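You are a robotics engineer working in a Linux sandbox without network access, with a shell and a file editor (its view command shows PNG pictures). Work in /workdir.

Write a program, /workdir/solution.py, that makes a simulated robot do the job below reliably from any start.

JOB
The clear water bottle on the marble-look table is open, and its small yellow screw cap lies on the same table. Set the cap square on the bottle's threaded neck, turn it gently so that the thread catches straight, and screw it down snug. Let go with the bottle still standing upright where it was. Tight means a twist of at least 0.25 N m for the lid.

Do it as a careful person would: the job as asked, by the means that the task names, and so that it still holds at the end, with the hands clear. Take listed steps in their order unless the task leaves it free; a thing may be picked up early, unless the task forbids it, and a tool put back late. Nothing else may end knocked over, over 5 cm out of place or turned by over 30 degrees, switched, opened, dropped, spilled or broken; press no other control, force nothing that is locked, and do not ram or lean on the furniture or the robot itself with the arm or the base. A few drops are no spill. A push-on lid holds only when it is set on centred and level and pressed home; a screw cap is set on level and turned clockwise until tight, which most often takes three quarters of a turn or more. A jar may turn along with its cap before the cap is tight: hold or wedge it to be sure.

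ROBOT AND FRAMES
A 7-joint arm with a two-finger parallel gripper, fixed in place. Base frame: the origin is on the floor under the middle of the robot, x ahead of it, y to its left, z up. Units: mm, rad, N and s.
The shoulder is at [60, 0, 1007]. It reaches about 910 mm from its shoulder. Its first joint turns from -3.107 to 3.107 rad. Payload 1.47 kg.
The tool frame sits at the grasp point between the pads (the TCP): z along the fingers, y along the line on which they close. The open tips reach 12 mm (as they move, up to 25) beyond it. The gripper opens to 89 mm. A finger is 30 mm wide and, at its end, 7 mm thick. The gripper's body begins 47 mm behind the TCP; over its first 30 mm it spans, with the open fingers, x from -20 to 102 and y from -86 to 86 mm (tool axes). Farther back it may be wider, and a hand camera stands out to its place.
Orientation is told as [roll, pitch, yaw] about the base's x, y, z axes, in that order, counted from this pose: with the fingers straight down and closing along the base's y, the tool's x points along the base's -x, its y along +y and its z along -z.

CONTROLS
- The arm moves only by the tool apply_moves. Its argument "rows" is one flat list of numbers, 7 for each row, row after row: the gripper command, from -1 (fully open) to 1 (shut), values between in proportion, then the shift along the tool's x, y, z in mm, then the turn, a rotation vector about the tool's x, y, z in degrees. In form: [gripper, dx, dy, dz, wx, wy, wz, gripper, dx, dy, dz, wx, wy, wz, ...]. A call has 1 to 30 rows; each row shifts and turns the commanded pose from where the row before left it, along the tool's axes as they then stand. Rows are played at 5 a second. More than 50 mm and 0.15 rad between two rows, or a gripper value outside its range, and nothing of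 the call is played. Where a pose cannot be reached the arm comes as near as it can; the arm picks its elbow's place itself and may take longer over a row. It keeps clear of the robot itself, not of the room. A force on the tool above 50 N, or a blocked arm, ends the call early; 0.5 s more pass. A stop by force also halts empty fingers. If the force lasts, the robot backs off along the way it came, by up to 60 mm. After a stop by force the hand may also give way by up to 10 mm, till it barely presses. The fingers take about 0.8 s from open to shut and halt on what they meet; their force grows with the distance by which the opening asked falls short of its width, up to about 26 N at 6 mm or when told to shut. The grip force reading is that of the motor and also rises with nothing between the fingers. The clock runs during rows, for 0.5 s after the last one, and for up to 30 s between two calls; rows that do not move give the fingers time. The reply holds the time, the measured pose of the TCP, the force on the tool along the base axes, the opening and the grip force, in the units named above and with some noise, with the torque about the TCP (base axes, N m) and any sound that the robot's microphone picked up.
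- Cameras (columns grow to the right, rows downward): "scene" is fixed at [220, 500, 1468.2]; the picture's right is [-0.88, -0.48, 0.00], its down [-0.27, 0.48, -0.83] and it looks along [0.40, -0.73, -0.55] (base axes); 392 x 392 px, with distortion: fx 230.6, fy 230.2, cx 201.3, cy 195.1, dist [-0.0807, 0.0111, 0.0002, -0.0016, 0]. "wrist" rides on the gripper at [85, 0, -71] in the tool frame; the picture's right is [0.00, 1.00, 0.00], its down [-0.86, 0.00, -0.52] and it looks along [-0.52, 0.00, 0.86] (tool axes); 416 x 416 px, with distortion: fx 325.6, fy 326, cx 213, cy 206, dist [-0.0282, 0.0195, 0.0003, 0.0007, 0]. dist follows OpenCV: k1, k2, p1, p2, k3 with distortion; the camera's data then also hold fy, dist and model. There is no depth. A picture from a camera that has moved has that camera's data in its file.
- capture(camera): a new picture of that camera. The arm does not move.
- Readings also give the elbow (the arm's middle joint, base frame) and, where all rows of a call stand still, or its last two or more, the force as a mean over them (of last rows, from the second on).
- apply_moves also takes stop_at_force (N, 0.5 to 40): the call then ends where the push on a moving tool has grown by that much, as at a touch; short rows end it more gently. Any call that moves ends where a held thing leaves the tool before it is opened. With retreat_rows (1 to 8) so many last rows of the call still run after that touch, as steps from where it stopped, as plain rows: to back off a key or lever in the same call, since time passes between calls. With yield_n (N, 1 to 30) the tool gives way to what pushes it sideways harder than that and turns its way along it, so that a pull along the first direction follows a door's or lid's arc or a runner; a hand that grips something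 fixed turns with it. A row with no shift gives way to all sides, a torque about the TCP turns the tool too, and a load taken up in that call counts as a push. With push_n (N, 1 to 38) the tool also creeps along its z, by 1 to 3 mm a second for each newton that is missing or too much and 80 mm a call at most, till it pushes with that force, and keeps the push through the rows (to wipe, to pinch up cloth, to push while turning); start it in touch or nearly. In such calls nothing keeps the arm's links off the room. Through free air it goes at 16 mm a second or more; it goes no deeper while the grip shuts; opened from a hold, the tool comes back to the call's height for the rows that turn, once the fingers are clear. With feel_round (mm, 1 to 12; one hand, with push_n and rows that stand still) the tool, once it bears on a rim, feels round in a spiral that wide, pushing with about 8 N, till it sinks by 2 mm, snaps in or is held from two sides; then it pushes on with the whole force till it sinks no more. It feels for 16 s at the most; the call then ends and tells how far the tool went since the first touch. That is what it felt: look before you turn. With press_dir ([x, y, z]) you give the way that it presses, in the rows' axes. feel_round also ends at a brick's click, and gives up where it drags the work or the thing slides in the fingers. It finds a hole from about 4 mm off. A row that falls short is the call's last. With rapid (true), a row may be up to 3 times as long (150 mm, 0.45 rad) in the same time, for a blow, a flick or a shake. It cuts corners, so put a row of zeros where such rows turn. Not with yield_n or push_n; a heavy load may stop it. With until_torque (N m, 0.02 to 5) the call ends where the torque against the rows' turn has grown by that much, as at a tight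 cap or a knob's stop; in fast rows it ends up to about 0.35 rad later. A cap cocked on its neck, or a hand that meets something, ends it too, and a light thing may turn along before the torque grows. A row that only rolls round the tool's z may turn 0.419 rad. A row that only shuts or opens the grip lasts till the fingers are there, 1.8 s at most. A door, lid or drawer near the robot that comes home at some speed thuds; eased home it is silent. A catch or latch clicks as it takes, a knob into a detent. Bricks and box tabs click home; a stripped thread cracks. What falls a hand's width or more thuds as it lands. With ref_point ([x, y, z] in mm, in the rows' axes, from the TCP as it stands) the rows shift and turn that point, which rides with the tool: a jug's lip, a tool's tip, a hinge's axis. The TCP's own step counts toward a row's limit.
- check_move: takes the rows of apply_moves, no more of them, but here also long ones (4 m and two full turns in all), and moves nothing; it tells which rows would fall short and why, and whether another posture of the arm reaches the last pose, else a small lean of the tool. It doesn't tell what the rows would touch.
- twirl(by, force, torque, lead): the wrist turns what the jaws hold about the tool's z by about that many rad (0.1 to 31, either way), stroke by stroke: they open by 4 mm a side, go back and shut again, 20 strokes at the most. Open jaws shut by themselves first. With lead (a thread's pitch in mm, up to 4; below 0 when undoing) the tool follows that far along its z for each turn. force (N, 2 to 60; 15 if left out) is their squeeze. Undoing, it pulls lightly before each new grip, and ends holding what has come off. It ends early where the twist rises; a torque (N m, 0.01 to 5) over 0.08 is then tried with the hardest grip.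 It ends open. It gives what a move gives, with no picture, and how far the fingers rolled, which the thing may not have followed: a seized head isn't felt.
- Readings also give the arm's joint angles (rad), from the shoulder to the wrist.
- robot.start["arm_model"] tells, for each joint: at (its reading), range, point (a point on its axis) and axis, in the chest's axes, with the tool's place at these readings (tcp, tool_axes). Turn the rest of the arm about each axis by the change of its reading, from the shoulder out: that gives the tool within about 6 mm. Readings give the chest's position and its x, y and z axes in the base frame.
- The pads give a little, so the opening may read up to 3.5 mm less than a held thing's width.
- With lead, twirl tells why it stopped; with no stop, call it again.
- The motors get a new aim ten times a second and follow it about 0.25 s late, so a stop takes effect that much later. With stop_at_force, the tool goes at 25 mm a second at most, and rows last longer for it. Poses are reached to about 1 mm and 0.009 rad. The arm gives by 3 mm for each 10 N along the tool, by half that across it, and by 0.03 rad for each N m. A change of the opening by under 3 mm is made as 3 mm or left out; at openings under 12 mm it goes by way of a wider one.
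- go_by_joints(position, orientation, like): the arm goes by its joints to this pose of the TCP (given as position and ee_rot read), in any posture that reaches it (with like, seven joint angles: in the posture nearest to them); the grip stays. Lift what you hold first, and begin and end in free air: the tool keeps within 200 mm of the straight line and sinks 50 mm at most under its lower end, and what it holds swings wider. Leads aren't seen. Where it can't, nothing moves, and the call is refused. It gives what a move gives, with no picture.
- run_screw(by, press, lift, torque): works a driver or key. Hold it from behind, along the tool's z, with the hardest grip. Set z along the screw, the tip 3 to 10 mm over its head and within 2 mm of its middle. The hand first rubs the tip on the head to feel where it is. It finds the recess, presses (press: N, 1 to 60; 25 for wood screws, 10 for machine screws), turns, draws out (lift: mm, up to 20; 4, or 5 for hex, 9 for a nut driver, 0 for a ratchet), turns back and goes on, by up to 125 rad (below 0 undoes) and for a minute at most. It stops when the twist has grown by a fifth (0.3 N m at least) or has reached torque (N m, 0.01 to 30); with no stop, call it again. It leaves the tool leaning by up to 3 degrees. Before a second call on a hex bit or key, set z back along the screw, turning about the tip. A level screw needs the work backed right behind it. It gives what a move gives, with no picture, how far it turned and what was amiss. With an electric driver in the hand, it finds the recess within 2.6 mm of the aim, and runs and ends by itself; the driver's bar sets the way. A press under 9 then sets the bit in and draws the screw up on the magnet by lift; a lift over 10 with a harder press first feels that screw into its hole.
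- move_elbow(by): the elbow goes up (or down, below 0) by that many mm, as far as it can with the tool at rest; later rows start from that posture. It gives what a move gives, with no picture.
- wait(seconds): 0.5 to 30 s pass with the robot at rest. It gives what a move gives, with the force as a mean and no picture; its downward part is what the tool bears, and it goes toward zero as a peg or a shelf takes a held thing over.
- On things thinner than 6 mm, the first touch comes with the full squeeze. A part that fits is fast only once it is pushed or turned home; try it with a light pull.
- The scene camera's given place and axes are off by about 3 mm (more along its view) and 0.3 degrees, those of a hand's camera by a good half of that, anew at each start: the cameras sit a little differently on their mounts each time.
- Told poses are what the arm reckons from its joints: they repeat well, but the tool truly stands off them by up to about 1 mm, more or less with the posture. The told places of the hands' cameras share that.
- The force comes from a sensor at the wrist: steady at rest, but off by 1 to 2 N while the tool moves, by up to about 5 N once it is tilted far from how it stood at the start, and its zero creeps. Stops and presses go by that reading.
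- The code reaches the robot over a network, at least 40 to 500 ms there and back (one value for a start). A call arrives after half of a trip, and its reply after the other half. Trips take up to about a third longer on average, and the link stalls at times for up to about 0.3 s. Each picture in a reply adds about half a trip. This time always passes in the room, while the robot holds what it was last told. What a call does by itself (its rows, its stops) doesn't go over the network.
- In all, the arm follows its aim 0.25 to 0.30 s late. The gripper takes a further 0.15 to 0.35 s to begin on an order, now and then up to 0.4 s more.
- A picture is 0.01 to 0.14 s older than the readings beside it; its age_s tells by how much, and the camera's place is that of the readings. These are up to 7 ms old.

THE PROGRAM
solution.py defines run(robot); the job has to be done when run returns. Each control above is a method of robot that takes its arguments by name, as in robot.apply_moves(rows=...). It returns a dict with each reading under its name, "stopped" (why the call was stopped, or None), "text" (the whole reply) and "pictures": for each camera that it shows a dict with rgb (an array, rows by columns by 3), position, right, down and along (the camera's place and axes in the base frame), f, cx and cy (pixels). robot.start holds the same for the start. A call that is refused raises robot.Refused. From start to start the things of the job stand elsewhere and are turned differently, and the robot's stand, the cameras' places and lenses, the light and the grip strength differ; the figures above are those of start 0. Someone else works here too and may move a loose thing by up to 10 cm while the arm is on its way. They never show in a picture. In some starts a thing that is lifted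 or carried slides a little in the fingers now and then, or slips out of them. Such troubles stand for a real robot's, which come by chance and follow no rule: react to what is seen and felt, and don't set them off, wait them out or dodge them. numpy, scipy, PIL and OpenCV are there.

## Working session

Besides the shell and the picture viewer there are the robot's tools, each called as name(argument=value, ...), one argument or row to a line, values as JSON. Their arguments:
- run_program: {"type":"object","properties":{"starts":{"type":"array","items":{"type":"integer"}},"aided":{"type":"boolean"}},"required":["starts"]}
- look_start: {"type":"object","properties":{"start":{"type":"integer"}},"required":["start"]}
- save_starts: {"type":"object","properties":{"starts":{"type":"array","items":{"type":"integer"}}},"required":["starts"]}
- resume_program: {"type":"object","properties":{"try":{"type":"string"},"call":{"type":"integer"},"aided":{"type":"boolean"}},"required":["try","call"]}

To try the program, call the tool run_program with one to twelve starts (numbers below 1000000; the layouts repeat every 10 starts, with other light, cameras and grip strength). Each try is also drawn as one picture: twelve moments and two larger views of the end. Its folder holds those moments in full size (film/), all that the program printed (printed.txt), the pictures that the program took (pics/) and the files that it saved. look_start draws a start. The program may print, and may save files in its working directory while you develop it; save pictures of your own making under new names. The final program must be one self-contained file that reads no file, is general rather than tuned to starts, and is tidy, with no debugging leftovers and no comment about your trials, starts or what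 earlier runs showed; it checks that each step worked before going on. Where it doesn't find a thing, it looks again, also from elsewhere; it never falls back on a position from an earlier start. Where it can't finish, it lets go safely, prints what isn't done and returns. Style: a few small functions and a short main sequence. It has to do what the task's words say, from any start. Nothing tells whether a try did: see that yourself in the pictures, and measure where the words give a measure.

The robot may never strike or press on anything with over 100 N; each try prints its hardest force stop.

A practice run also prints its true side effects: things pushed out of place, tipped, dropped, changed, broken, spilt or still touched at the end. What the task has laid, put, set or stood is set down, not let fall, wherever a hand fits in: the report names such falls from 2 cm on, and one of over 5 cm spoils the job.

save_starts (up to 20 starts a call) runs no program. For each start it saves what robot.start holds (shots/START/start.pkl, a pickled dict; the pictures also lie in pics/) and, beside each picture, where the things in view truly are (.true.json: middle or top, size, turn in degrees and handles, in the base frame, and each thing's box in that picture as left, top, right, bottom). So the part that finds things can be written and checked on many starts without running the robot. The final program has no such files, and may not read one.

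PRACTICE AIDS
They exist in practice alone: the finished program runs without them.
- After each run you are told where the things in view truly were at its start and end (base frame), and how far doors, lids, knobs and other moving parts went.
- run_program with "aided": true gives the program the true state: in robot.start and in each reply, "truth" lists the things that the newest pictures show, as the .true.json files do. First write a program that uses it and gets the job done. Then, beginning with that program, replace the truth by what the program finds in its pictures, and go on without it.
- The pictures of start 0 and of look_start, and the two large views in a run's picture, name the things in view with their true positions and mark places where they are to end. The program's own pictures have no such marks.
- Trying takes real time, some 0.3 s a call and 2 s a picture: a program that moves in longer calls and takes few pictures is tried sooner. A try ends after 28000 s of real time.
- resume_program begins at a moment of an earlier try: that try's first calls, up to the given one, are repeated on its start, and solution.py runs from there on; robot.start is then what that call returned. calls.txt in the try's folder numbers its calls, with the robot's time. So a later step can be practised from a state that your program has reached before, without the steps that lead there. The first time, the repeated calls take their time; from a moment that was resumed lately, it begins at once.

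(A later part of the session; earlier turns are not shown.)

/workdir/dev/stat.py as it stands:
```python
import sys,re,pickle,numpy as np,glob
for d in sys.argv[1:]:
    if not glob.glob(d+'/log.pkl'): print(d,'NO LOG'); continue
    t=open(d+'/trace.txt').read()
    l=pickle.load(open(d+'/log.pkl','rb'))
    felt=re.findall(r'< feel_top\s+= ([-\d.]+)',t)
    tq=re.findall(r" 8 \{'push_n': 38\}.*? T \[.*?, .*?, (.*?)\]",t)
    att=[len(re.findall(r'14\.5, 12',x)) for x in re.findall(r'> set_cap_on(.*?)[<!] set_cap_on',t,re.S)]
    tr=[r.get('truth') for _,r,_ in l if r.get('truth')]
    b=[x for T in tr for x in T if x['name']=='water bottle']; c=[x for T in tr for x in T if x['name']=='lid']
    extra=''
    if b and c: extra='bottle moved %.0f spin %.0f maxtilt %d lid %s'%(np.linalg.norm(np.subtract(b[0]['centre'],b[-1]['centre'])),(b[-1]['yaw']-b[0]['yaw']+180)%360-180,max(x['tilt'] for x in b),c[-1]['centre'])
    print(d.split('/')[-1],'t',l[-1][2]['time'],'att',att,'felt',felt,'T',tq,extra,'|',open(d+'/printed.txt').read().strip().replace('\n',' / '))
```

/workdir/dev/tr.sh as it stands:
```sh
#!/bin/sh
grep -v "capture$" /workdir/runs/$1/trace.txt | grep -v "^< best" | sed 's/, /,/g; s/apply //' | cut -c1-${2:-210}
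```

```bash
cd /workdir; python dev/stat.py runs/033_start* | cut -c1-230; dev/tr.sh 033_start31 250 | awk '/> take_cap/{f=1} f' | head -130
```

```text
033_start25 t 271.6 att [1] felt ['7.0', '9.9'] T ['0.31'] bottle moved 1 spin -17 maxtilt 1 lid [576.0, 495.0, 1090.0] | Trouble: the cap slipped out
033_start29 t 159.0 att [1] felt ['7.3', '10.1'] T ['0.28'] bottle moved 1 spin -9 maxtilt 1 lid [336.0, 220.0, 1090.0] | 
033_start31 t 819.4 att [1, 6, 6, 6, 6, 6] felt ['0.5', '0.4', '0.4', '0.6', '0.5'] T [] bottle moved 2 spin 5 maxtilt 3 lid [464.0, 285.0, 886.0] | Trouble: the cap is not on the neck / Trouble: the cap is no longer where it was 
033_start32 t 144.9 att [2] felt ['7.1', '9.7'] T ['0.29'] bottle moved 2 spin -18 maxtilt 1 lid [401.0, 221.0, 1090.0] | 
033_start33 t 162.1 att [1] felt ['6.8', '9.4'] T ['0.31'] bottle moved 1 spin -15 maxtilt 1 lid [541.0, 269.0, 1090.0] | 
033_start34 t 166.4 att [4] felt ['6.7', '9.7'] T ['0.31'] bottle moved 1 spin -7 maxtilt 0 lid [480.0, 365.0, 1090.0] | 
033_start35 t 227.2 att [1] felt ['6.9', '9.8'] T ['0.3'] bottle moved 1 spin -5 maxtilt 1 lid [576.0, 495.0, 1090.0] | 
033_start36 t 157.7 att [2] felt ['7.1', '9.8'] T ['0.32'] bottle moved 3 spin -12 maxtilt 0 lid [342.0, 410.0, 1090.0] | 
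033_start37 t 293.8 att [2] felt ['7.1', '9.8'] T ['0.22', '0.3'] bottle moved 1 spin -25 maxtilt 1 lid [560.0, 483.0, 1090.0] | 
033_start38 t 220.8 att [1] felt ['7.1', '9.8'] T ['0.35'] bottle moved 1 spin -16 maxtilt 1 lid [514.0, 373.0, 1090.0] | 
033_start39 t 136.8 att [1] felt ['7.1', '10.2'] T ['0.28'] bottle moved 1 spin -14 maxtilt 1 lid [338.0, 220.0, 1090.0] | 
033_start4 t 209.9 att [2] felt ['6.7', '9.5'] T ['0.32'] bottle moved 1 spin -3 maxtilt 0 lid [482.0, 366.0, 1090.0] | Trouble: the cap slipped out
> take_cap (.,.)
  21 15  t 54.1 [672.2,180.5,1162.1] [-0.129,0.181,2.821] j7 0.602 F [0.0,-0.3,0.3] T [0.02,0.0,-0.01] w 70.6 0.0 
  22 4  t 56.0 [672.2,180.5,1162.1] [-0.129,0.181,2.821] j7 0.602 F [-0.1,-0.2,0.3] T [0.02,-0.01,-0.01] w 55.4 0.0 
  23 10 {'stop_at_force': 6} t 63.4 [672.1,180.2,1000.1] [-0.003,0.005,2.833] j7 0.604 F [0.2,-0.1,0.0] T [0.01,0.04,-0.01] w 55.4 0.0 
< find_cap (.,879.775) = [669.82,178.41,879.77]
  25 14 {'stop_at_force': 5} t 67.1 [670.2,177.7,939.8] [0.004,-0.005,2.833] j7 0.602 F [0.2,-0.3,0.1] T [0.04,0.03,0.0] w 55.4 0.0 
< find_cap (.,879.775) = [670.51,177.71,879.77]
  27 6 {'stop_at_force': 5} t 69.2 [669.9,177.6,916.2] [-0.004,0.005,2.824] j7 0.611 F [0.3,-0.1,0.1] T [0.02,0.04,0.0] w 55.4 0.0 
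  28 29 {'stop_at_force': 3} t 72.8 [671.0,177.8,902.3] [-0.002,0.003,2.824] j7 0.611 F [0.0,-0.4,0.9] T [0.0,0.06,-0.01] w 55.8 0.4 stopped in row 15: the force on the tool changed by as much as was asked; the commanded pose now lies on the row's li
  29 3  t 74.1 [670.9,177.7,906.5] [-0.004,0.005,2.824] j7 0.611 F [0.2,-0.3,0.0] T [0.05,0.03,-0.01] w 55.4 0.1 
< find_edge (.,[670.51,177.71,880.3],14.5,12,5.0) = [671.41,177.41,880.3]
  31 2  t 75.4 [671.2,177.7,906.6] [0.004,-0.005,2.824] j7 0.611 F [0.3,-0.1,-0.1] T [0.02,0.05,0.0] w 55.4 0.0 
  32 4  t 77.3 [671.2,177.7,906.5] [0.004,-0.005,2.824] j7 0.611 F [0.2,-0.2,-0.1] T [0.04,0.04,0.0] w 38.2 0.1 
  33 4  t 79.4 [671.2,177.7,906.5] [0.004,-0.005,2.824] j7 0.611 F [0.3,-0.1,-0.1] T [0.02,0.04,-0.01] w 30.8 24.3 
        truth [('water',[513.0,283.0,986.0],-16.0,0),('lid',[672.0,177.0,887.0],-45.0,0)]
< take_cap  = None
> measure_neck (.,.)
  34 23  t 84.7 [671.0,177.3,1163.3] [-0.122,0.183,2.812] j7 0.607 F [0.2,-0.1,0.0] T [0.01,0.04,0.0] w 30.8 24.1 
        truth [('water',[513.0,283.0,986.0],-16.0,0),('lid',[676.0,178.0,1144.0],-46.0,13)]
  35 11  t 87.6 [510.6,284.0,1163.0] [0.0,0.003,-3.019] j7 0.469 F [0.3,-0.4,0.0] T [0.05,0.05,-0.01] w 30.8 23.8 
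        truth [('water',[513.0,283.0,986.0],-16.0,0),('lid',[511.0,284.0,1150.0],-19.0,1)]
        truth [('water',[513.0,283.0,986.0],-16.0,0),('lid',[512.0,284.0,1150.0],-19.0,1)]
< find_ring (.,[510.71,283.92,1078.3],40) = [512.71,283.92,1078.3]
< find_edge (.,[512.71,283.92,1078.3],14.8,5,0.6) = [511.4,284.23,1078.3]
  37 30  t 94.5 [511.0,284.2,1163.3] [0.005,0.002,0.119] j7 -2.608 F [0.0,0.0,0.0] T [0.01,0.01,-0.01] w 30.8 23.9 
        truth [('water',[513.0,283.0,986.0],-16.0,0),('lid',[510.0,284.0,1152.0],161.0,1)]
< find_ring (.,[511.4,284.23,1078.3],40) = [513.4,284.23,1078.3]
< find_edge (.,[513.4,284.23,1078.3],14.8,5,0.6) = [512.4,283.23,1078.3]
< measure_neck  = [0.5,-0.5,0.0]
> set_cap_on (.,.,[0.5,-0.5,0.0])
  39 8 {'stop_at_force': 5} t 97.0 [511.7,283.4,1132.0] [0.0,-0.005,0.117] j7 -2.618 F [0.1,0.0,0.0] T [0.0,0.01,0.0] w 30.8 24.0 
        truth [('water',[513.0,283.0,986.0],-16.0,0),('lid',[511.0,283.0,1121.0],161.0,0)]
< find_edge (.,[511.7,283.4,1105.5],14.5,12,5.0) = [517.0,284.0,1105.5]
< find_edge (.,[512.4,283.23,1078.3],14.8,5,0.6) = [512.2,283.12,1078.3]
  41 2  t 98.5 [507.0,282.4,1132.2] [0.0,0.007,0.127] j7 -2.627 F [0.1,-0.3,0.0] T [0.04,0.02,-0.01] w 30.8 23.4 
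        truth [('water',[513.0,283.0,986.0],-16.0,0),('lid',[506.0,282.0,1121.0],161.0,1)]
  42 6 {'push_n': 4} t 100.4 [507.0,282.6,1121.9] [0.0,0.005,0.126] j7 -2.628 F [0.2,-0.1,0.0] T [0.02,0.02,0.0] w 30.8 24.0 
        truth [('water',[513.0,283.0,986.0],-16.0,0),('lid',[506.0,282.0,1110.0],161.0,1)]
  43 6 {'push_n': 4} t 102.3 [506.9,282.7,1111.2] [0.0,0.005,0.126] j7 -2.632 F [0.3,-0.1,0.0] T [0.01,0.03,-0.01] w 30.8 23.9 
        truth [('water',[513.0,283.0,986.0],-16.0,0),('lid',[506.0,282.0,1100.0],161.0,1)]
  44 6 {'push_n': 4} t 104.2 [507.0,282.9,1111.1] [0.0,0.0,0.126] j7 -2.632 F [-0.4,-0.7,4.2] T [0.0,-0.01,-0.01] w 30.8 23.9 
        truth [('water',[513.0,283.0,987.0],-16.0,0),('lid',[506.0,283.0,1100.0],161.0,1)]
< set_cap_on  = None
> run_down (.,.)
> feel_top (.,.,2.7)
  45 4  t 106.5 [507.0,282.9,1111.1] [0.0,0.0,0.126] j7 -2.632 F [0.3,-0.1,0.0] T [0.02,0.05,-0.01] w 44.1 0.1 heard: thud
        truth [('water',[513.0,283.0,986.0],-16.0,0),('lid',[462.0,284.0,886.0],6.0,180)]
  46 7  t 108.6 [507.1,282.0,1133.9] [0.0,0.0,0.126] j7 -2.627 F [0.0,-0.2,-0.1] T [0.03,-0.01,-0.01] w 44.1 0.0 
  47 2  t 109.6 [506.9,282.1,1137.1] [0.0,0.0,0.126] j7 -2.627 F [0.2,-0.1,0.0] T [0.02,0.02,-0.01] w 44.1 0.1 
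  48 2  t 110.7 [511.7,283.7,1136.6] [0.0,0.0,0.117] j7 -2.615 F [0.2,-0.2,0.2] T [0.03,0.02,-0.01] w 44.1 0.1 
  49 4  t 112.6 [511.7,283.6,1136.6] [0.0,0.0,0.117] j7 -2.615 F [0.1,-0.2,0.1] T [0.02,0.01,-0.01] w 21.1 0.1 
  50 6 {'push_n': 5} t 114.5 [511.8,283.5,1123.3] [0.0,0.0,0.117] j7 -2.618 F [0.4,-0.2,0.0] T [0.03,0.06,0.0] w 21.1 0.1 
  51 6 {'push_n': 5} t 116.4 [511.9,283.8,1117.3] [0.0,-0.002,0.117] j7 -2.62 F [-0.7,-0.4,5.6] T [-0.02,0.0,-0.02] w 21.1 0.2 
  52 6 {'push_n': 5} t 118.2 [511.8,283.7,1116.9] [0.0,-0.002,0.117] j7 -2.62 F [0.1,-0.3,4.1] T [0.02,0.0,0.0] w 21.1 0.0 
! feel_top Trouble('the cap is not on the neck')
! run_down Trouble('the cap is not on the neck')
! cap_bottle Trouble('the cap is not on the neck')
> cap_bottle (.,.)
  53 9  t 120.7 [512.1,283.9,1297.5] [0.138,-0.281,0.096] j7 -2.62 F [0.1,-0.1,-0.1] T [0.0,0.02,-0.01] w 21.1 0.1 
  54 2  t 121.8 [512.1,284.0,1300.2] [0.136,-0.281,0.096] j7 -2.616 F [0.3,-0.1,0.0] T [0.0,0.06,0.0] w 21.1 0.0 
  55 4  t 124.1 [512.1,283.9,1300.3] [0.138,-0.281,0.096] j7 -2.616 F [0.2,-0.1,0.1] T [-0.01,0.04,-0.01] w 88.5 0.2 
  56 go_by 0  t 127.9 [197.4,354.3,1400.1] [-0.002,0.868,-1.944] j7 -0.012 F [0.2,0.3,0.0] T [-0.05,0.02,-0.02] w 88.5 0.1 
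        truth [('water',[513.0,283.0,986.0],-16.0,0)]
  58 go_by 0  t 129.4 [325.0,272.7,1399.7] [0.002,0.869,-2.34] j7 -0.014 F [-0.2,0.2,0.2] T [-0.06,0.0,-0.06] w 88.5 0.0 
  60 go_by 0  t 131.1 [410.2,147.1,1400.3] [-0.004,0.868,-2.744] j7 -0.005 F [0.0,0.0,0.0] T [-0.02,0.02,-0.02] w 88.5 0.0 
< find_cap (.,1083.6) = None
< find_cap (.,880.3) = None
< find_ring (.,[249.17,489.6,1078.3],360) = None
< find_cap (.,1083.6) = None
< find_cap (.,880.3) = [463.05,286.77,880.3]
< find_ring (.,[426.21,377.26,1078.3],360) = [510.21,285.26,1078.3]
< find_cap (.,1083.6) = None
< find_cap (.,880.3) = [462.41,286.82,880.3]
< find_ring (.,[542.7,205.54,1078.3],360) = [510.7,283.54,1078.3]
> move_bottle (.,.,[560.46,174.4,1078.3])
  62 14  t 136.2 [498.3,276.8,1213.7] [0.009,0.752,-2.569] j7 -0.042 F [-0.2,-0.1,0.2] T [-0.02,0.02,-0.02] w 88.5 0.1 
        truth [('water',[513.0,283.0,986.0],-16.0,0),('lid',[462.0,284.0,886.0],6.0,180)]
  63 4  t 138.2 [498.3,276.7,1213.8] [0.009,0.752,-2.569] j7 -0.042 F [-0.1,-0.1,0.2] T [-0.01,0.02,-0.01] w 69.4 0.1 
  64 4 {'stop_at_force': 6} t 141.5 [497.4,276.5,1155.1] [-0.002,0.749,-2.585] j7 -0.038 F [-0.1,-0.1,0.3] T [-0.03,0.03,-0.02] w 69.4 0.1 
< find_ring (.,[510.46,284.4,1078.3],40) = [512.46,284.4,1078.3]
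  66 22 {'stop_at_force': 5} t 146.8 [500.0,276.2,1094.0] [-0.002,0.749,-2.576] j7 -0.068 F [0.1,-0.1,0.2] T [-0.02,0.04,-0.01] w 69.4 0.1 
  67 4  t 148.9 [500.0,276.2,1094.1] [-0.002,0.749,-2.576] j7 -0.068 F [0.0,-0.1,0.2] T [-0.02,0.03,-0.02] w 37.4 0.0 
  68 4  t 150.8 [500.0,276.2,1094.1] [-0.003,0.749,-2.578] j7 -0.068 F [0.3,-0.3,0.3] T [0.01,0.07,-0.01] w 26.1 24.0 
        truth [('water',[513.0,284.0,987.0],-16.0,0),('lid',[462.0,284.0,886.0],6.0,180)]
> carry (.,.,[46.54,-106.95,0.0])
  69 8  t 153.1 [500.1,275.9,1105.5] [-0.004,0.747,-2.586] j7 -0.051 F [0.2,-0.1,-4.2] T [-0.03,0.08,0.0] w 26.1 23.9 
        truth [('water',[513.0,283.0,998.0],-17.0,0),('lid',[462.0,284.0,886.0],6.0,180)]
  70 16 {'stop_at_force': 2.5} t 158.6 [547.1,169.0,1106.9] [0.005,0.756,-2.801] j7 -0.014 F [0.2,-0.2,-4.0] T [-0.02,0.11,0.01] w 26.1 24.2 
        truth [('water',[562.0,173.0,1000.0],-29.0,1),('lid',[462.0,284.0,886.0],6.0,180)]
> set_down (.,.)
  71 27 {'stop_at_force': 3} t 162.2 [547.1,169.7,1094.2] [0.005,0.756,-2.801] j7 -0.012 F [0.0,-0.1,-2.5] T [-0.01,0.06,0.0] w 26.1 23.5 stopped in row 15: the force on the tool changed by as much as was asked; the commanded pose now lies on the row
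        truth [('water',[562.0,174.0,987.0],-29.0,1),('lid',[462.0,284.0,886.0],6.0,180)]
  72 4  t 164.5 [546.4,169.4,1094.1] [-0.003,0.752,-2.807] j7 -0.017 F [0.2,-0.2,0.3] T [-0.01,0.06,0.01] w 69.4 0.1 
        truth [('water',[563.0,173.0,986.0],-29.0,0),('lid',[462.0,284.0,886.0],6.0,180)]
  73 7  t 166.6 [546.1,169.7,1163.7] [-0.003,0.752,-2.807] j7 -0.016 F [0.1,-0.4,-0.1] T [0.02,0.01,0.02] w 69.4 0.1 
< set_down  = None
< carry  = None
< move_bottle  = None
> take_cap (.,.)
  74 15  t 170.2 [463.9,287.3,1161.9] [0.006,-0.004,-2.126] j7 -0.382 F [0.3,-0.5,0.0] T [0.07,0.04,-0.01] w 69.4 0.0 
  75 4  t 172.1 [464.0,287.2,1161.9] [0.006,-0.004,-2.126] j7 -0.382 F [0.3,-0.5,0.0] T [0.08,0.04,-0.01] w 55.0 0.1 
  76 10 {'stop_at_force': 6} t 179.5 [462.2,287.1,1000.3] [-0.003,-0.003,-2.126] j7 -0.391 F [0.1,-0.1,0.1] T [0.01,0.01,0.0] w 55.0 0.1 
< find_cap (.,880.3) = None
! take_cap Trouble('the cap is no longer where it was')
! cap_bottle Trouble('the cap is no longer where it was')
> cap_bottle (.,.)
  78 13  t 183.0 [461.1,285.9,1299.6] [0.084,0.208,-2.117] j7 -0.375 F [-0.1,-0.2,-0.1] T [0.02,-0.01,-0.01] w 55.0 0.1 
  79 4  t 185.1 [461.1,285.8,1299.4] [0.084,0.208,-2.117] j7 -0.375 F [-0.1,-0.2,-0.2] T [0.03,-0.02,-0.01] w 88.9 0.0 
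  80 go_by 0  t 186.9 [197.7,353.9,1400.1] [0.009,0.867,-1.937] j7 -0.017 F [0.0,0.0,-0.1] T [-0.01,0.0,-0.03] w 88.9 0.0 
        truth [('water',[563.0,173.0,986.0],-29.0,0)]
  82 go_by 0  t 188.6 [325.0,272.2,1399.7] [0.003,0.867,-2.342] j7 -0.009 F [-0.2,0.0,-0.1] T [-0.02,-0.01,-0.04] w 88.9 0.1 
  84 go_by 0  t 190.1 [409.7,147.9,1400.2] [-0.004,0.869,-2.739] j7 -0.012 F [0.0,-0.2,-0.1] T [-0.01,0.01,-0.01] w 88.9 0.1 
< find_cap (.,1083.6) = None
< find_cap (.,880.3) = None
< find_ring (.,[251.23,488.92,1078.3],360) = None
< find_cap (.,1083.6) = None
< find_cap (.,880.3) = [462.6,286.66,880.3]
< find_ring (.,[425.64,376.28,1078.3],360) = [561.64,176.28,1078.3]
< find_cap (.,1083.6) = None
< find_cap (.,880.3) = [462.96,286.78,880.3]
< find_ring (.,[542.5,206.07,1078.3],360) = [562.5,174.07,1078.3]
> take_cap (.,.)
  86 15  t 195.6 [464.6,286.1,1162.5] [0.0,-0.003,-2.726] j7 0.218 F [0.0,-0.6,-0.2] T [0.1,0.0,0.0] w 88.9 0.0 
        truth [('water',[563.0,173.0,986.0],-29.0,0),('lid',[462.0,284.0,886.0],6.0,180)]
  87 4  t 197.7 [464.7,286.1,1162.8] [0.0,-0.002,-2.726] j7 0.216 F [0.0,-0.5,-0.2] T [0.08,0.0,0.0] w 55.0 0.1 
  88 10 {'stop_at_force': 6} t 205.1 [463.3,286.9,1000.0] [0.0,-0.002,-2.726] j7 0.213 F [0.1,-0.3,0.0] T [0.04,0.01,0.0] w 55.0 0.0 
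< find_cap (.,880.3) = [458.98,284.02,880.3]
  90 13 {'stop_at_force': 5} t 208.6 [459.7,283.7,940.0] [0.007,0.003,-2.726] j7 0.225 F [0.0,-0.3,0.0] T [0.04,-0.01,0.0] w 55.0 0.1 
< find_cap (.,880.3) = [458.99,283.41,880.3]
  92 6 {'stop_at_force': 5} t 210.7 [458.9,283.2,916.4] [-0.005,0.004,-2.726] j7 0.218 F [0.0,-0.2,-0.1] T [0.03,-0.01,0.0] w 55.0 0.1 
```

View /workdir/runs/033_start31/film.png

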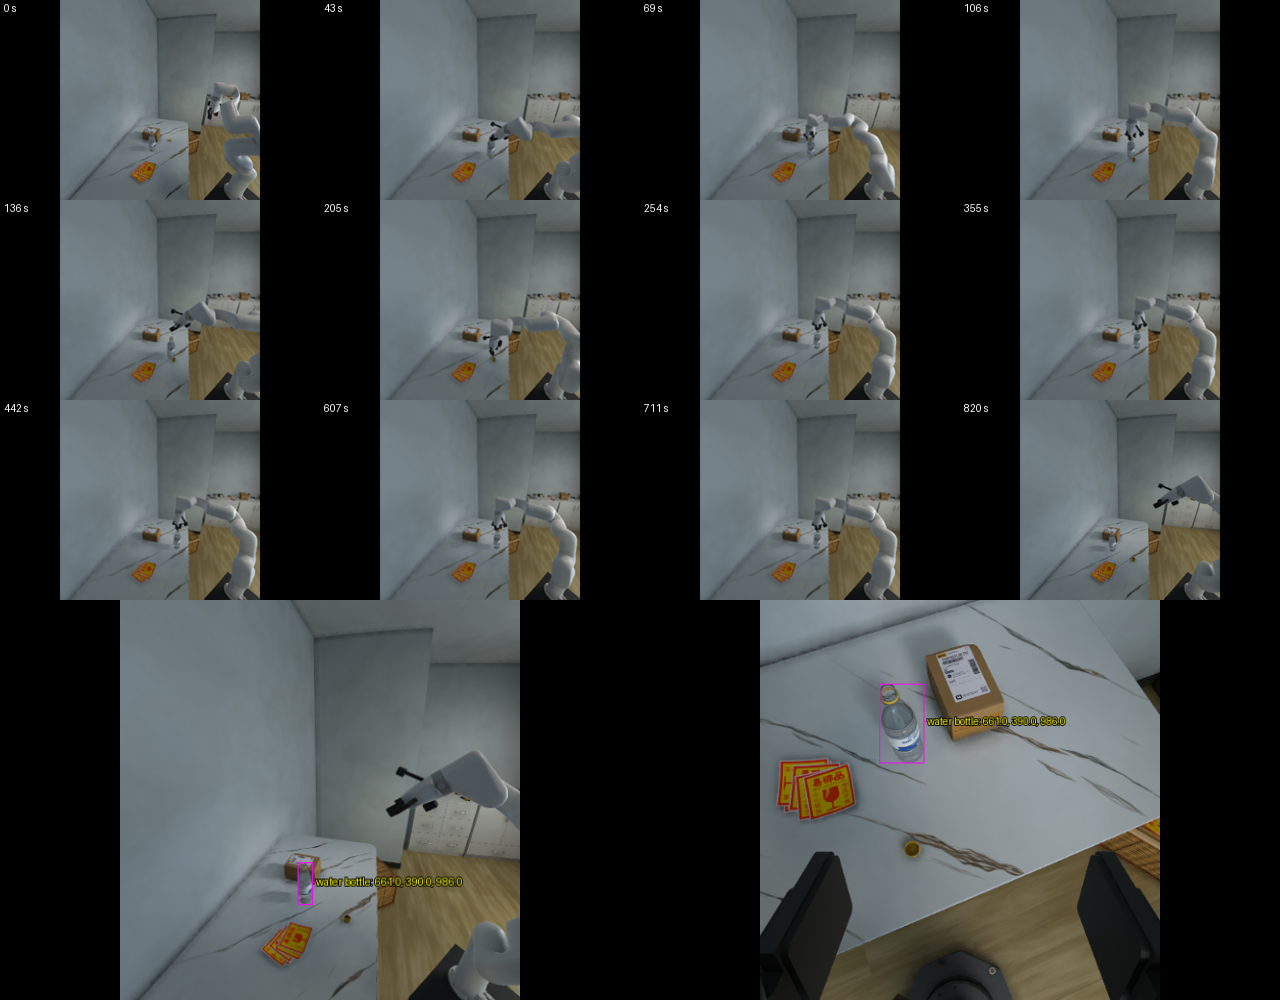

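```bash
cd /workdir; cat dev/core.py
```

```text
"""Screws the yellow cap onto the open water bottle.

The hand camera finds the cap and the yellow ring on the bottle's neck. The cap is set on with the
hand upright, run down gently, and tightened while the hand holds the bottle down on the table.
A bottle beyond the upright hand's reach is brought nearer for that and put back afterwards.
Lengths are in mm, angles in rad, forces in N.
"""
from itertools import combinations

import cv2
import numpy as np
from scipy import ndimage
from scipy.spatial.transform import Rotation

CAP_RADIUS, CAP_HEIGHT = 15.8, 13.0
BOTTLE_RADIUS, BOTTLE_HEIGHT = 32.0, 213.0
RING_HEIGHT = 198.0                     # of the lower edge of the yellow ring on the neck
CAP_EDGE, RING_EDGE = 14.5, 14.8        # radii at which the yellow of each is seen to end
CATCH_DEPTH, SEAT_DEPTH = 6.8, 9.7      # how far the cap sinks over the rim: to the thread, to its seat
TIGHT = 0.28                            # N m, a little over what is asked

SHOULDER = np.array([60.0, 0.0, 1007.0])
WRIST_IN, WRIST_BACK, WRIST_REACH = 76.0, 247.0, 635.0
CAP_REACH, BOTTLE_REACH = 690.0, 565.0  # how far out the upright hand can work on each
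CAP_LEAN, BOTTLE_LEAN = 0.35, 0.75      # of the hand that fetches them from farther out
ELBOW_ROOM = 110.0                      # that the hand needs between cap and bottle
FINGER_WIDTH, WIDEST_GAP = 30.0, 89.0
OPEN_GAP, OPEN_TIP = 55.0, 22.0         # the fingers' gap, and how far they then reach past the TCP
PRESS_GAP, PRESS_TIP = 21.0, 25.5
GRIP_HEIGHT = 26.5                      # of the TCP over the held cap's lower edge
TRAVEL_HEIGHT = BOTTLE_HEIGHT + 70.0
MOST_TWIST = 2.7
HAND_OUTLINE = np.array([[110, 0], [102, 45], [50, 70], [0, 86], [-40, 70], [-62, 30], [-62, -30],
                         [-40, -70], [0, -86], [50, -70], [102, -45]], float)
SWEEPS = ((380, 1400, 0.87), (320, 1400, 0.45), (480, 1300, 0.95))  # how far out, how high, what lean
UP = np.array([0.0, 0.0, 1.0])
DOWN = Rotation.from_euler("y", np.pi)
STILL = np.zeros(6)


class Trouble(Exception):
    """A step did not work."""


def require(condition, complaint):
    if not condition:
        raise Trouble(complaint)


# Geometry

def level(angle):
    return np.stack([np.cos(angle), np.sin(angle), np.zeros_like(angle)], -1)


def bearing(vector):
    return np.arctan2(vector[1], vector[0])


def apart(a, b):
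    return np.linalg.norm((a - b)[..., :2], axis=-1)


def at_height(place, z):
    return np.array([place[0], place[1], z])


def grid(middle, reach, step):
    ticks = np.arange(-reach, reach + step / 2, step)
    x, y = np.meshgrid(ticks, ticks, indexing="ij")
    return middle + np.dstack([x, y, 0 * x])


def best(points, scores):
    index = np.unravel_index(np.argmax(scores), scores.shape)
    return points[index], scores[index]


def attitude(place, twist, lean):
    """The hand leaning away from the robot and twisted about its fingers (0: camera outwards)."""
    return Rotation.from_euler("ZYZ", [bearing(place - SHOULDER), -lean, twist + np.pi]) * DOWN


def least_lean(place):
    leans = np.linspace(0, 1.2, 241)
    out = apart(place, SHOULDER) - WRIST_IN * np.cos(leans) - WRIST_BACK * np.sin(leans)
    up = place[2] - SHOULDER[2] + WRIST_BACK * np.cos(leans) - WRIST_IN * np.sin(leans)
    within = np.hypot(out, up) <= WRIST_REACH
    require(within.any(), "the place is out of reach")
    return leans[np.argmax(within)]


# The hand

class Hand:
    def __init__(self, robot):
        self.robot, self.state, self.grip = robot, robot.start, -1.0

    @property
    def place(self):
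        return np.array(self.state["position"], float)

    @property
    def axes(self):
        return Rotation.from_euler("xyz", self.state["ee_rot"]) * DOWN

    @property
    def angles(self):
        """Twist and lean as they stand."""
        turn = (attitude(self.place, 0, 0).inv() * self.axes).as_matrix()
        return np.array([np.arctan2(-turn[1, 0], turn[1, 1]), np.arctan2(turn[0, 2], turn[2, 2])])

    @property
    def torque(self):
        return self.state["wrist_torque"][2]

    @property
    def holding(self):
        return self.grip == 1 and 20 < self.state["grip_width"] < 35 and self.state["gripper_force"] > 8

    def look(self):
        return View(self.robot.capture(camera="wrist")["pictures"]["wrist"])

    def play(self, steps, **options):
        rows = [float(value) for step in steps for value in (self.grip, *step)]
        self.state = self.robot.apply_moves(rows=rows, **options)
        return not self.state["stopped"]

    def open(self, gap):
        self.grip = 1 - 2 * gap / WIDEST_GAP
        self.play([STILL] * 4)

    def grasp(self):
        self.open(38)
        self.open(0)
        if not self.holding:
            self.open(OPEN_GAP)
            raise Trouble("the fingers missed")

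    def move(self, place, twist=None, lean=0.0, step=20.0, **options):
        """Go straight to a pose, leaning more where reach demands it; tell whether it was reached."""
        start, angles = self.place, self.angles
        change = np.array([angles[0] if twist is None else twist, max(lean, least_lean(place))]) - angles
        swing = np.abs(change).sum() + apart(place, start) / apart((place + start) / 2, SHOULDER)
        count = int(max(np.linalg.norm(place - start) / step, swing / 0.11)) + 1
        axes, steps = self.axes, []
        for done in range(1, count + 1):
            goal = start + (place - start) * done / count
            turned = attitude(goal, *(angles + change * done / count))
            steps.append([*axes.inv().apply((place - start) / count),
                          *(axes.inv() * turned).as_rotvec(degrees=True)])
            axes = turned
            if len(steps) == 29 or done == count:
                if not self.play(steps + [STILL], **options) or np.linalg.norm(self.place - goal) > 4:
                    return False
                steps = []
        return True

    def go(self, place, twist=None, lean=0.0, **options):
        require(self.move(place, twist, lean, **options), "the hand was stopped on its way")

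    def swing(self, place, lean):
        """Go by the joints, into the posture that leaves the wrist free to twist either way."""
        try:
            self.state = self.robot.go_by_joints(
                position=place.tolist(), like=[float(bearing(place - SHOULDER)), -0.6, 0, 1.7, 0, 1.2, 0],
                orientation=(attitude(place, 0, lean) * DOWN.inv()).as_euler("xyz").tolist())
        except self.robot.Refused:
            self.go(place, 0, lean)

    def rise(self, z, step=12.0):
        """Go straight up; after a push the first pass falls short by what the arm had given."""
        for advance in (self.move, self.go):
            if self.place[2] < z - 2:
                advance(at_height(self.place, z), lean=self.angles[1], step=step)

    def touch(self, depth):
        """Sink slowly, by that much at most; tell whether something bears the hand."""
        return not self.move(self.place - depth * UP, lean=self.angles[1], step=1.2, stop_at_force=3)

    def bear(self, force):
        """Creep down till the hand rests on something with that force."""
        for _ in range(4):
            z = self.place[2]
            self.play([STILL] * 6, push_n=force)
            if z - self.place[2] < 0.7:
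                return

    def press(self, force):
        """Push straight down, setting the hand upright and giving way to any sideways force."""
        shift = 0.35 * at_height(self.state["wrist_force"], 0)
        tilt = np.degrees(np.cross(self.axes.apply(UP), -UP))
        self.play([self.axes.inv().apply([shift, tilt]).ravel()] + [STILL] * 3, push_n=force)

    def turn(self, angle, rows, force, **options):
        """Turn clockwise about the fingers while pushing down."""
        self.press(force)
        return self.play([[0, 0, 0, 0, 0, np.degrees(angle) / rows]] * rows, push_n=force, **options)


# Seeing

class View:
    """A picture, as brightness and yellowness against the table's own colour."""

    def __init__(self, picture):
        self.eye = np.array(picture["position"], float)
        self.axes = np.array([picture[key] for key in ("right", "down", "along")], float)
        self.focal = np.array([picture["f"], picture["fy"]])
        self.middle = np.array([picture["cx"], picture["cy"]])
        self.bend = picture["dist"][:2]
        rgb = cv2.GaussianBlur(picture["rgb"].astype(np.float32), (0, 0), 0.6)
        rgb /= np.median(rgb[rgb[..., 2] >= np.median(rgb[..., 2])], axis=0)
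        self.light = rgb.mean(axis=2)
        self.yellow = (rgb[..., 1] - rgb[..., 2]) / (3 * self.light + 0.15)

    def stretch(self, flat):
        square = np.minimum((flat ** 2).sum(-1, keepdims=True), 2)
        return 1 + self.bend[0] * square + self.bend[1] * square ** 2

    def ray(self, pixel):
        flat = (pixel - self.middle) / self.focal
        ray = np.append(flat / self.stretch(flat), 1) @ self.axes
        return ray / np.linalg.norm(ray)

    def sample(self, image, points):
        seen = (points - self.eye) @ self.axes.T
        flat = seen[..., :2] / np.maximum(seen[..., 2:], 1)
        pixels = self.middle + self.focal * flat * self.stretch(flat)
        return cv2.remap(image, pixels.astype(np.float32), None, cv2.INTER_LINEAR)


def cap_sights(view):
    """For each lone yellow disc: its direction, and its distance if it is as big as the cap."""
    labels, _ = ndimage.label(view.yellow > 0.17)
    rows, columns = np.indices(labels.shape)
    sights = []
    for label in np.flatnonzero(np.bincount(labels.ravel()) > 60)[1:]:
        blob = labels == label
        pixel = np.array([columns[blob].mean(), rows[blob].mean()])
        radius = np.sqrt(blob.sum() / np.pi)
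        away = np.hypot(columns - pixel[0], rows - pixel[1]) / radius
        if away[blob].max() < 1.3 and np.median(view.yellow[blob]) > 0.21:
            if np.median(view.yellow[(away > 1.4) & (away < 1.9)]) < 0.07:
                ray = view.ray(pixel)
                sights.append((ray, CAP_RADIUS * view.focal[0] / radius / (ray @ view.axes[2]) ** 1.5))
    return sights


def find_table(views):
    """The table's height, from where two lines of sight to the loose cap cross."""
    for one, other in combinations(views, 2):
        for ray, distance in cap_sights(one):
            for other_ray, _ in cap_sights(other):
                lengths = np.linalg.lstsq(np.c_[ray, -other_ray], other.eye - one.eye, rcond=None)[0]
                middle = one.eye + lengths[0] * ray
                miss = np.linalg.norm(other.eye + lengths[1] * other_ray - middle)
                if miss < 6 and 0.8 * lengths[0] < distance < 1.35 * lengths[0]:
                    return middle[2] - CAP_HEIGHT / 2
    return None


def find_cap(view, z):
    """The middle of the cap's lower edge, if it is seen at that height."""
    for ray, distance in cap_sights(view):
        length = (z + CAP_HEIGHT / 2 - view.eye[2]) / ray[2]
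        if 0.8 * length < distance < 1.35 * length:
            return at_height(view.eye + length * ray, z)
    return None


def find_top(view, table):
    """The cap where it sits on the bottle."""
    return find_cap(view, table + BOTTLE_HEIGHT - SEAT_DEPTH)


def find_ring(view, guess, reach):
    """The middle of the thin yellow ring, searched for around a guess at its height."""
    points = grid(guess + 2 * UP, reach, 2.0)
    ways = level(np.linspace(0, 2 * np.pi, 16, endpoint=False))
    inner, band, outer = (np.array([view.sample(view.yellow, points + radius * way) for way in ways])
                          for radius in (8, 14.5, 21))
    ground = np.maximum(inner, outer)
    scores = np.clip(band - ground, -0.04, 0.08).mean(0) - 0.3 * np.median(ground, 0).clip(0)
    ring, score = best(points, scores)
    return ring - 2 * UP if score > 0.03 else None


def find_edge(view, guess, radius, reach, width):
    """The exact middle of a level circle whose near side borders a yellow band of that width."""
    ways = level(bearing(view.eye - guess) + np.linspace(-1.1, 1.1, 31))
    for step in (0.5, 0.1):
        points = grid(guess, reach, step)
        deep, inner, outer = (np.array([view.sample(view.yellow, points + (radius + shift) * way) for way in ways])
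                              for shift in (-width, -0.6, 0.6))
        guess, score = best(points, (np.minimum(deep, inner) - outer).mean(0))
        reach = 1.0
    require(score > 0.04, "the cap or the neck is not where it should be")
    return guess


def cap_edge(view, guess):
    return find_edge(view, guess, CAP_EDGE, 12, 5.0)


def ring_edge(view, guess):
    return find_edge(view, guess, RING_EDGE, 5, 0.6)


def confirmed(findings):
    """The latest place on which two views agree."""
    places = [place for place in reversed(findings) if place is not None]
    return next(((a + b) / 2 for a, b in combinations(places, 2) if apart(a, b) < 15), None)


class Scene:
    """Where the things were last seen, and how much bare table lies around each place."""

    def __init__(self):
        self.table = self.cap = self.bottle = self.home = self.clearance = None
        self.table_felt = self.capped = False

    def survey(self, hand, cap_needed):
        """Sweep the table from one viewpoint after another, till the things are found."""
        views, findings = [], []
        self.table = self.table if self.table_felt else None
        for view in viewpoints(hand):
            views.append(view)
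            self.table = find_table(views) if self.table is None else self.table
            if self.table is None or len(views) < 3:
                continue
            findings += map(self.search, views[len(findings):])
            top, cap, ring = map(confirmed, zip(*findings))
            self.capped = top is not None
            if self.capped or ring is not None and (cap is not None or not cap_needed):
                self.bottle = top if self.capped else ring
                self.cap = top if self.capped else self.cap if cap is None else cap
                self.map_room(views)
                return
        raise Trouble("the cap or the bottle was not found")

    def search(self, view):
        ahead = self.over(view.eye + 450 * view.axes[2], RING_HEIGHT)
        return find_top(view, self.table), find_cap(view, self.table), find_ring(view, ahead, 360)

    def sight_neck(self, view):
        """The neck in a close view."""
        guess = self.over(self.bottle, RING_HEIGHT)
        neck = find_top(view, self.table) if self.capped else find_ring(view, guess, 40)
        require(neck is not None and apart(neck, guess) < 20, "the bottle is no longer where it was")
        return self.over(neck, RING_HEIGHT)

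    def map_room(self, views):
        places, bare = grid(at_height(SHOULDER, self.table), 1000, 5.0), []
        for view in views:
            covered = ndimage.median_filter((view.yellow > 0.085) | (view.light < 0.4), 5)
            bare.append(view.sample(np.float32(~ndimage.binary_fill_holes(covered)), places) > 0.5)
        self.clearance = 5.0 * ndimage.distance_transform_edt(np.any(bare, axis=0))

    def over(self, thing, height):
        return at_height(thing, self.table + height)

    def room(self, points):
        cells = (points - SHOULDER + 1000)[..., :2] / 5.0
        return ndimage.map_coordinates(self.clearance, np.moveaxis(cells, -1, 0), order=1)

    def clearest_twist(self):
        """The twist that keeps the hand farthest from other things while it is down at the cap."""
        def room_at(twist):
            outline = self.cap + attitude(self.cap, twist, 0).apply(np.c_[HAND_OUTLINE, 0 * HAND_OUTLINE[:, 0]])
            return min(self.room(outline).min(), apart(outline, self.bottle).min() - BOTTLE_RADIUS, 40)
        return max(np.linspace(-MOST_TWIST, MOST_TWIST, 55), key=lambda twist: room_at(twist) - abs(twist))

    def free_spot(self, thing, other, reach):
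        """A near place within reach to which a thing can be moved over bare table."""
        spots = grid(thing, 400, 10.0).reshape(-1, 3)
        spots = spots[apart(spots, SHOULDER) < reach - 30]
        paths = thing + np.linspace(0, 1, 30)[:, None, None] * (spots - thing)
        beside = np.minimum(self.room(paths), apart(paths, other) - CAP_RADIUS) - BOTTLE_RADIUS
        margin = np.min([np.where(apart(paths, thing) > 60, beside, 100).min(0),
                         self.room(spots) - 50, apart(spots, other) - ELBOW_ROOM - 10], axis=0)
        require(margin.max() > 0, "there is no free place within reach")
        return best(spots, np.minimum(margin, 25) - 0.05 * apart(spots, thing))[0]


def viewpoints(hand):
    hand.rise(1300, step=25)
    if not hand.holding:
        hand.open(WIDEST_GAP)
    for out, z, lean in SWEEPS:
        for azimuth in np.arange(1.2, -1.3, -0.4):
            hand.swing(at_height(SHOULDER + out * level(azimuth), z), lean)
            yield hand.look()


# Moving things

def set_down(hand, scene):
    if hand.holding:
        hand.touch(30)
    hand.open(70)
    hand.rise(scene.table + TRAVEL_HEIGHT)


def carry(hand, scene, shift):
    """Move what was just grasped, barely clear of the table; stop at once if its weight goes."""
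    lean, lifted = hand.angles[1], hand.place + 12 * UP
    try:
        hand.go(lifted, 0, lean, step=2)
        require(hand.holding and hand.move(lifted + at_height(shift, 0), 0, lean, step=8, stop_at_force=2.5),
                "what was carried slipped or met something")
    finally:
        set_down(hand, scene)


def move_bottle(hand, scene, spot):
    def hold(neck, lift):
        return scene.over(neck, RING_HEIGHT + lift) - attitude(neck, 0, BOTTLE_LEAN).apply(OPEN_TIP * UP)

    hand.go(hold(scene.bottle, 120), 0, BOTTLE_LEAN)
    hand.open(70)
    hand.go(hold(scene.bottle, 60), 0, BOTTLE_LEAN, stop_at_force=6)
    neck = scene.sight_neck(hand.look())
    hand.go(hold(neck, 0), 0, BOTTLE_LEAN, step=3, stop_at_force=5)
    hand.grasp()
    scene.home = neck if scene.home is None else scene.home
    carry(hand, scene, hold(spot, 0) - hold(neck, 0))
    scene.bottle = spot


def take_cap(hand, scene, lean=0.0):
    """Feel for the table beside the cap and take the cap by its middle."""
    tip = OPEN_TIP * np.cos(lean) + FINGER_WIDTH / 2 * np.sin(lean)
    hand.go(scene.over(scene.cap, TRAVEL_HEIGHT), 0 if lean else scene.clearest_twist(), lean)
    hand.open(OPEN_GAP)
    hand.go(scene.over(scene.cap, 120), lean=lean, stop_at_force=6)
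    for height in (60, tip + 14):
        cap = find_cap(hand.look(), scene.table)
        require(cap is not None and apart(cap, scene.cap) < 20, "the cap is no longer where it was")
        hand.go(scene.over(cap, height), lean=lean, step=5, stop_at_force=5)
    require(hand.touch(33), "the table was not felt")
    scene.table, scene.table_felt = hand.place[2] - tip, True
    height = tip + GRIP_HEIGHT - OPEN_TIP
    hand.go(scene.over(hand.place, height), lean=lean, step=3)
    scene.cap = cap_edge(hand.look(), scene.over(cap, 0))
    hand.go(scene.over(scene.cap, height), lean=lean, step=3)
    hand.grasp()


def put_cap_down(hand, scene):
    scene.cap = scene.free_spot(scene.cap, scene.bottle, CAP_REACH)
    hand.rise(scene.table + TRAVEL_HEIGHT)
    hand.go(scene.over(scene.cap, TRAVEL_HEIGHT), scene.clearest_twist())
    hand.go(scene.over(scene.cap, GRIP_HEIGHT + 15), stop_at_force=5)
    set_down(hand, scene)


def bring_within_reach(hand, scene):
    """Move the bottle or the cap if the upright hand cannot work on it where it is."""
    cap_loose = not scene.capped and not hand.holding
    crowded = cap_loose and apart(scene.cap, scene.bottle) < ELBOW_ROOM
    if crowded or apart(scene.bottle, SHOULDER) > BOTTLE_REACH:
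        if hand.holding:
            put_cap_down(hand, scene)
        move_bottle(hand, scene, scene.free_spot(scene.bottle, scene.cap, BOTTLE_REACH))
    if cap_loose and apart(scene.cap, SHOULDER) > CAP_REACH:
        spot = scene.free_spot(scene.cap, scene.bottle, CAP_REACH)
        take_cap(hand, scene, CAP_LEAN)
        carry(hand, scene, spot - scene.cap)
        scene.cap = spot


# Capping

def measure_neck(hand, scene):
    """See the neck from opposite sides; tell how far off the camera shows it from the second."""
    hand.rise(scene.table + TRAVEL_HEIGHT)
    sights = []
    for twist in (MOST_TWIST - np.pi, MOST_TWIST):
        require(scene.capped or hand.holding, "the cap slipped out")
        hand.go(scene.over(scene.bottle, TRAVEL_HEIGHT), twist)
        view = hand.look()
        sights.append(ring_edge(view, scene.sight_neck(view)))
        scene.bottle = np.mean(sights, axis=0)
    return sights[1] - scene.bottle


def set_cap_on(hand, scene, camera_error):
    """Line the cap up with the ring by sight and lower it, again and again till it sinks past the rim."""
    rim = scene.table + BOTTLE_HEIGHT + GRIP_HEIGHT
    hand.go(at_height(scene.bottle, rim + 12), step=5, stop_at_force=5)
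    for attempt in range(6):
        hand.rise(rim + 7, step=3)
        require(hand.holding, "the cap slipped out")
        view = hand.look()
        cap = cap_edge(view, scene.over(hand.place, BOTTLE_HEIGHT + hand.place[2] - rim))
        ring = ring_edge(view, scene.over(scene.bottle + camera_error, RING_HEIGHT))
        scene.bottle = ring - camera_error
        search = 0.8 * (attempt > 1) * level(2.4 * attempt)
        hand.go(at_height(hand.place + ring - cap + search, hand.place[2]))
        hand.bear(4)
        if abs(rim - hand.place[2] - CATCH_DEPTH) < 2:
            return
        rim = hand.place[2]


def feel_top(hand, scene, twist):
    """Let go and rest the fingertips on the cap; tell how far it has sunk over the rim."""
    on_rim = BOTTLE_HEIGHT + CAP_HEIGHT + PRESS_TIP
    hand.open(44)
    hand.rise(scene.table + on_rim + 5, step=5)
    hand.go(scene.over(scene.bottle, on_rim + 5), twist)
    hand.open(PRESS_GAP)
    hand.bear(5)
    sunk = scene.table + on_rim - hand.place[2]
    require(sunk < SEAT_DEPTH + 2, "the cap is not on the neck")
    return sunk


def regrip(hand, scene, sunk):
    hand.rise(hand.place[2] + 6, step=3)
    hand.open(44)
    hand.go(at_height(scene.bottle, hand.place[2]), MOST_TWIST)
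    hand.go(scene.over(scene.bottle, BOTTLE_HEIGHT - sunk + GRIP_HEIGHT), step=3, stop_at_force=5)
    hand.grasp()


def run_down(hand, scene):
    """Start the thread under a light push and turn the cap, never by force, down to its seat."""
    sunk = feel_top(hand, scene, MOST_TWIST)
    for _ in range(4):
        if sunk > SEAT_DEPTH - 1.2:
            return
        regrip(hand, scene, sunk)
        require(sunk > CATCH_DEPTH - 2.5, "the cap is not square on the neck")
        if hand.turn(0.8, 6, 6, until_torque=0.07):
            hand.turn(3.7, 24, 14, until_torque=0.07)
        hand.press(1)
        scene.bottle = hand.place
        sunk = feel_top(hand, scene, 0.4)
    raise Trouble("the cap does not run down to its seat")


def tighten(hand):
    """Bear on the cap with the fingertips, so that the table holds the bottle, and twist."""
    idle, twist = hand.torque, 0
    hand.press(20)
    for _ in range(6):
        if twist < TIGHT:
            hand.press(38)
            hand.press(38)
            hand.turn(0.25, 8, 38)
            twist = hand.torque - idle
    for force in (15, 5, 1):
        hand.press(force)
    require(twist >= TIGHT, "the cap is not tight")


# The job

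def cap_bottle(hand, scene):
    scene.survey(hand, cap_needed=not hand.holding)
    bring_within_reach(hand, scene)
    if not scene.capped and not hand.holding:
        take_cap(hand, scene)
    camera_error = measure_neck(hand, scene)
    if not scene.capped:
        set_cap_on(hand, scene, camera_error)
    run_down(hand, scene)
    tighten(hand)


def leave_in_place(hand, scene):
    """Empty the hand, put the bottle back if it was moved, and see that it stands there."""
    if hand.holding:
        put_cap_down(hand, scene)
    scene.survey(hand, cap_needed=False)
    if scene.home is not None and apart(scene.bottle, scene.home) > 15:
        move_bottle(hand, scene, scene.home)
        scene.survey(hand, cap_needed=False)
        require(apart(scene.bottle, scene.home) < 15, "the bottle is not back in its place")


def persist(step, hand, scene, tries):
    for _ in range(tries):
        try:
            step(hand, scene)
            return True
        except (Trouble, hand.robot.Refused) as trouble:
            print("Trouble:", trouble)
    return False


def run(robot):
    hand, scene = Hand(robot), Scene()
    tight = persist(cap_bottle, hand, scene, 7)
    in_place = persist(leave_in_place, hand, scene, 4)
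    if not (tight and scene.capped):
        print("Not done: the cap is not seen to be screwed down tight.")
    if not in_place:
        print("Not done: the bottle is not seen to stand where it was.")
```

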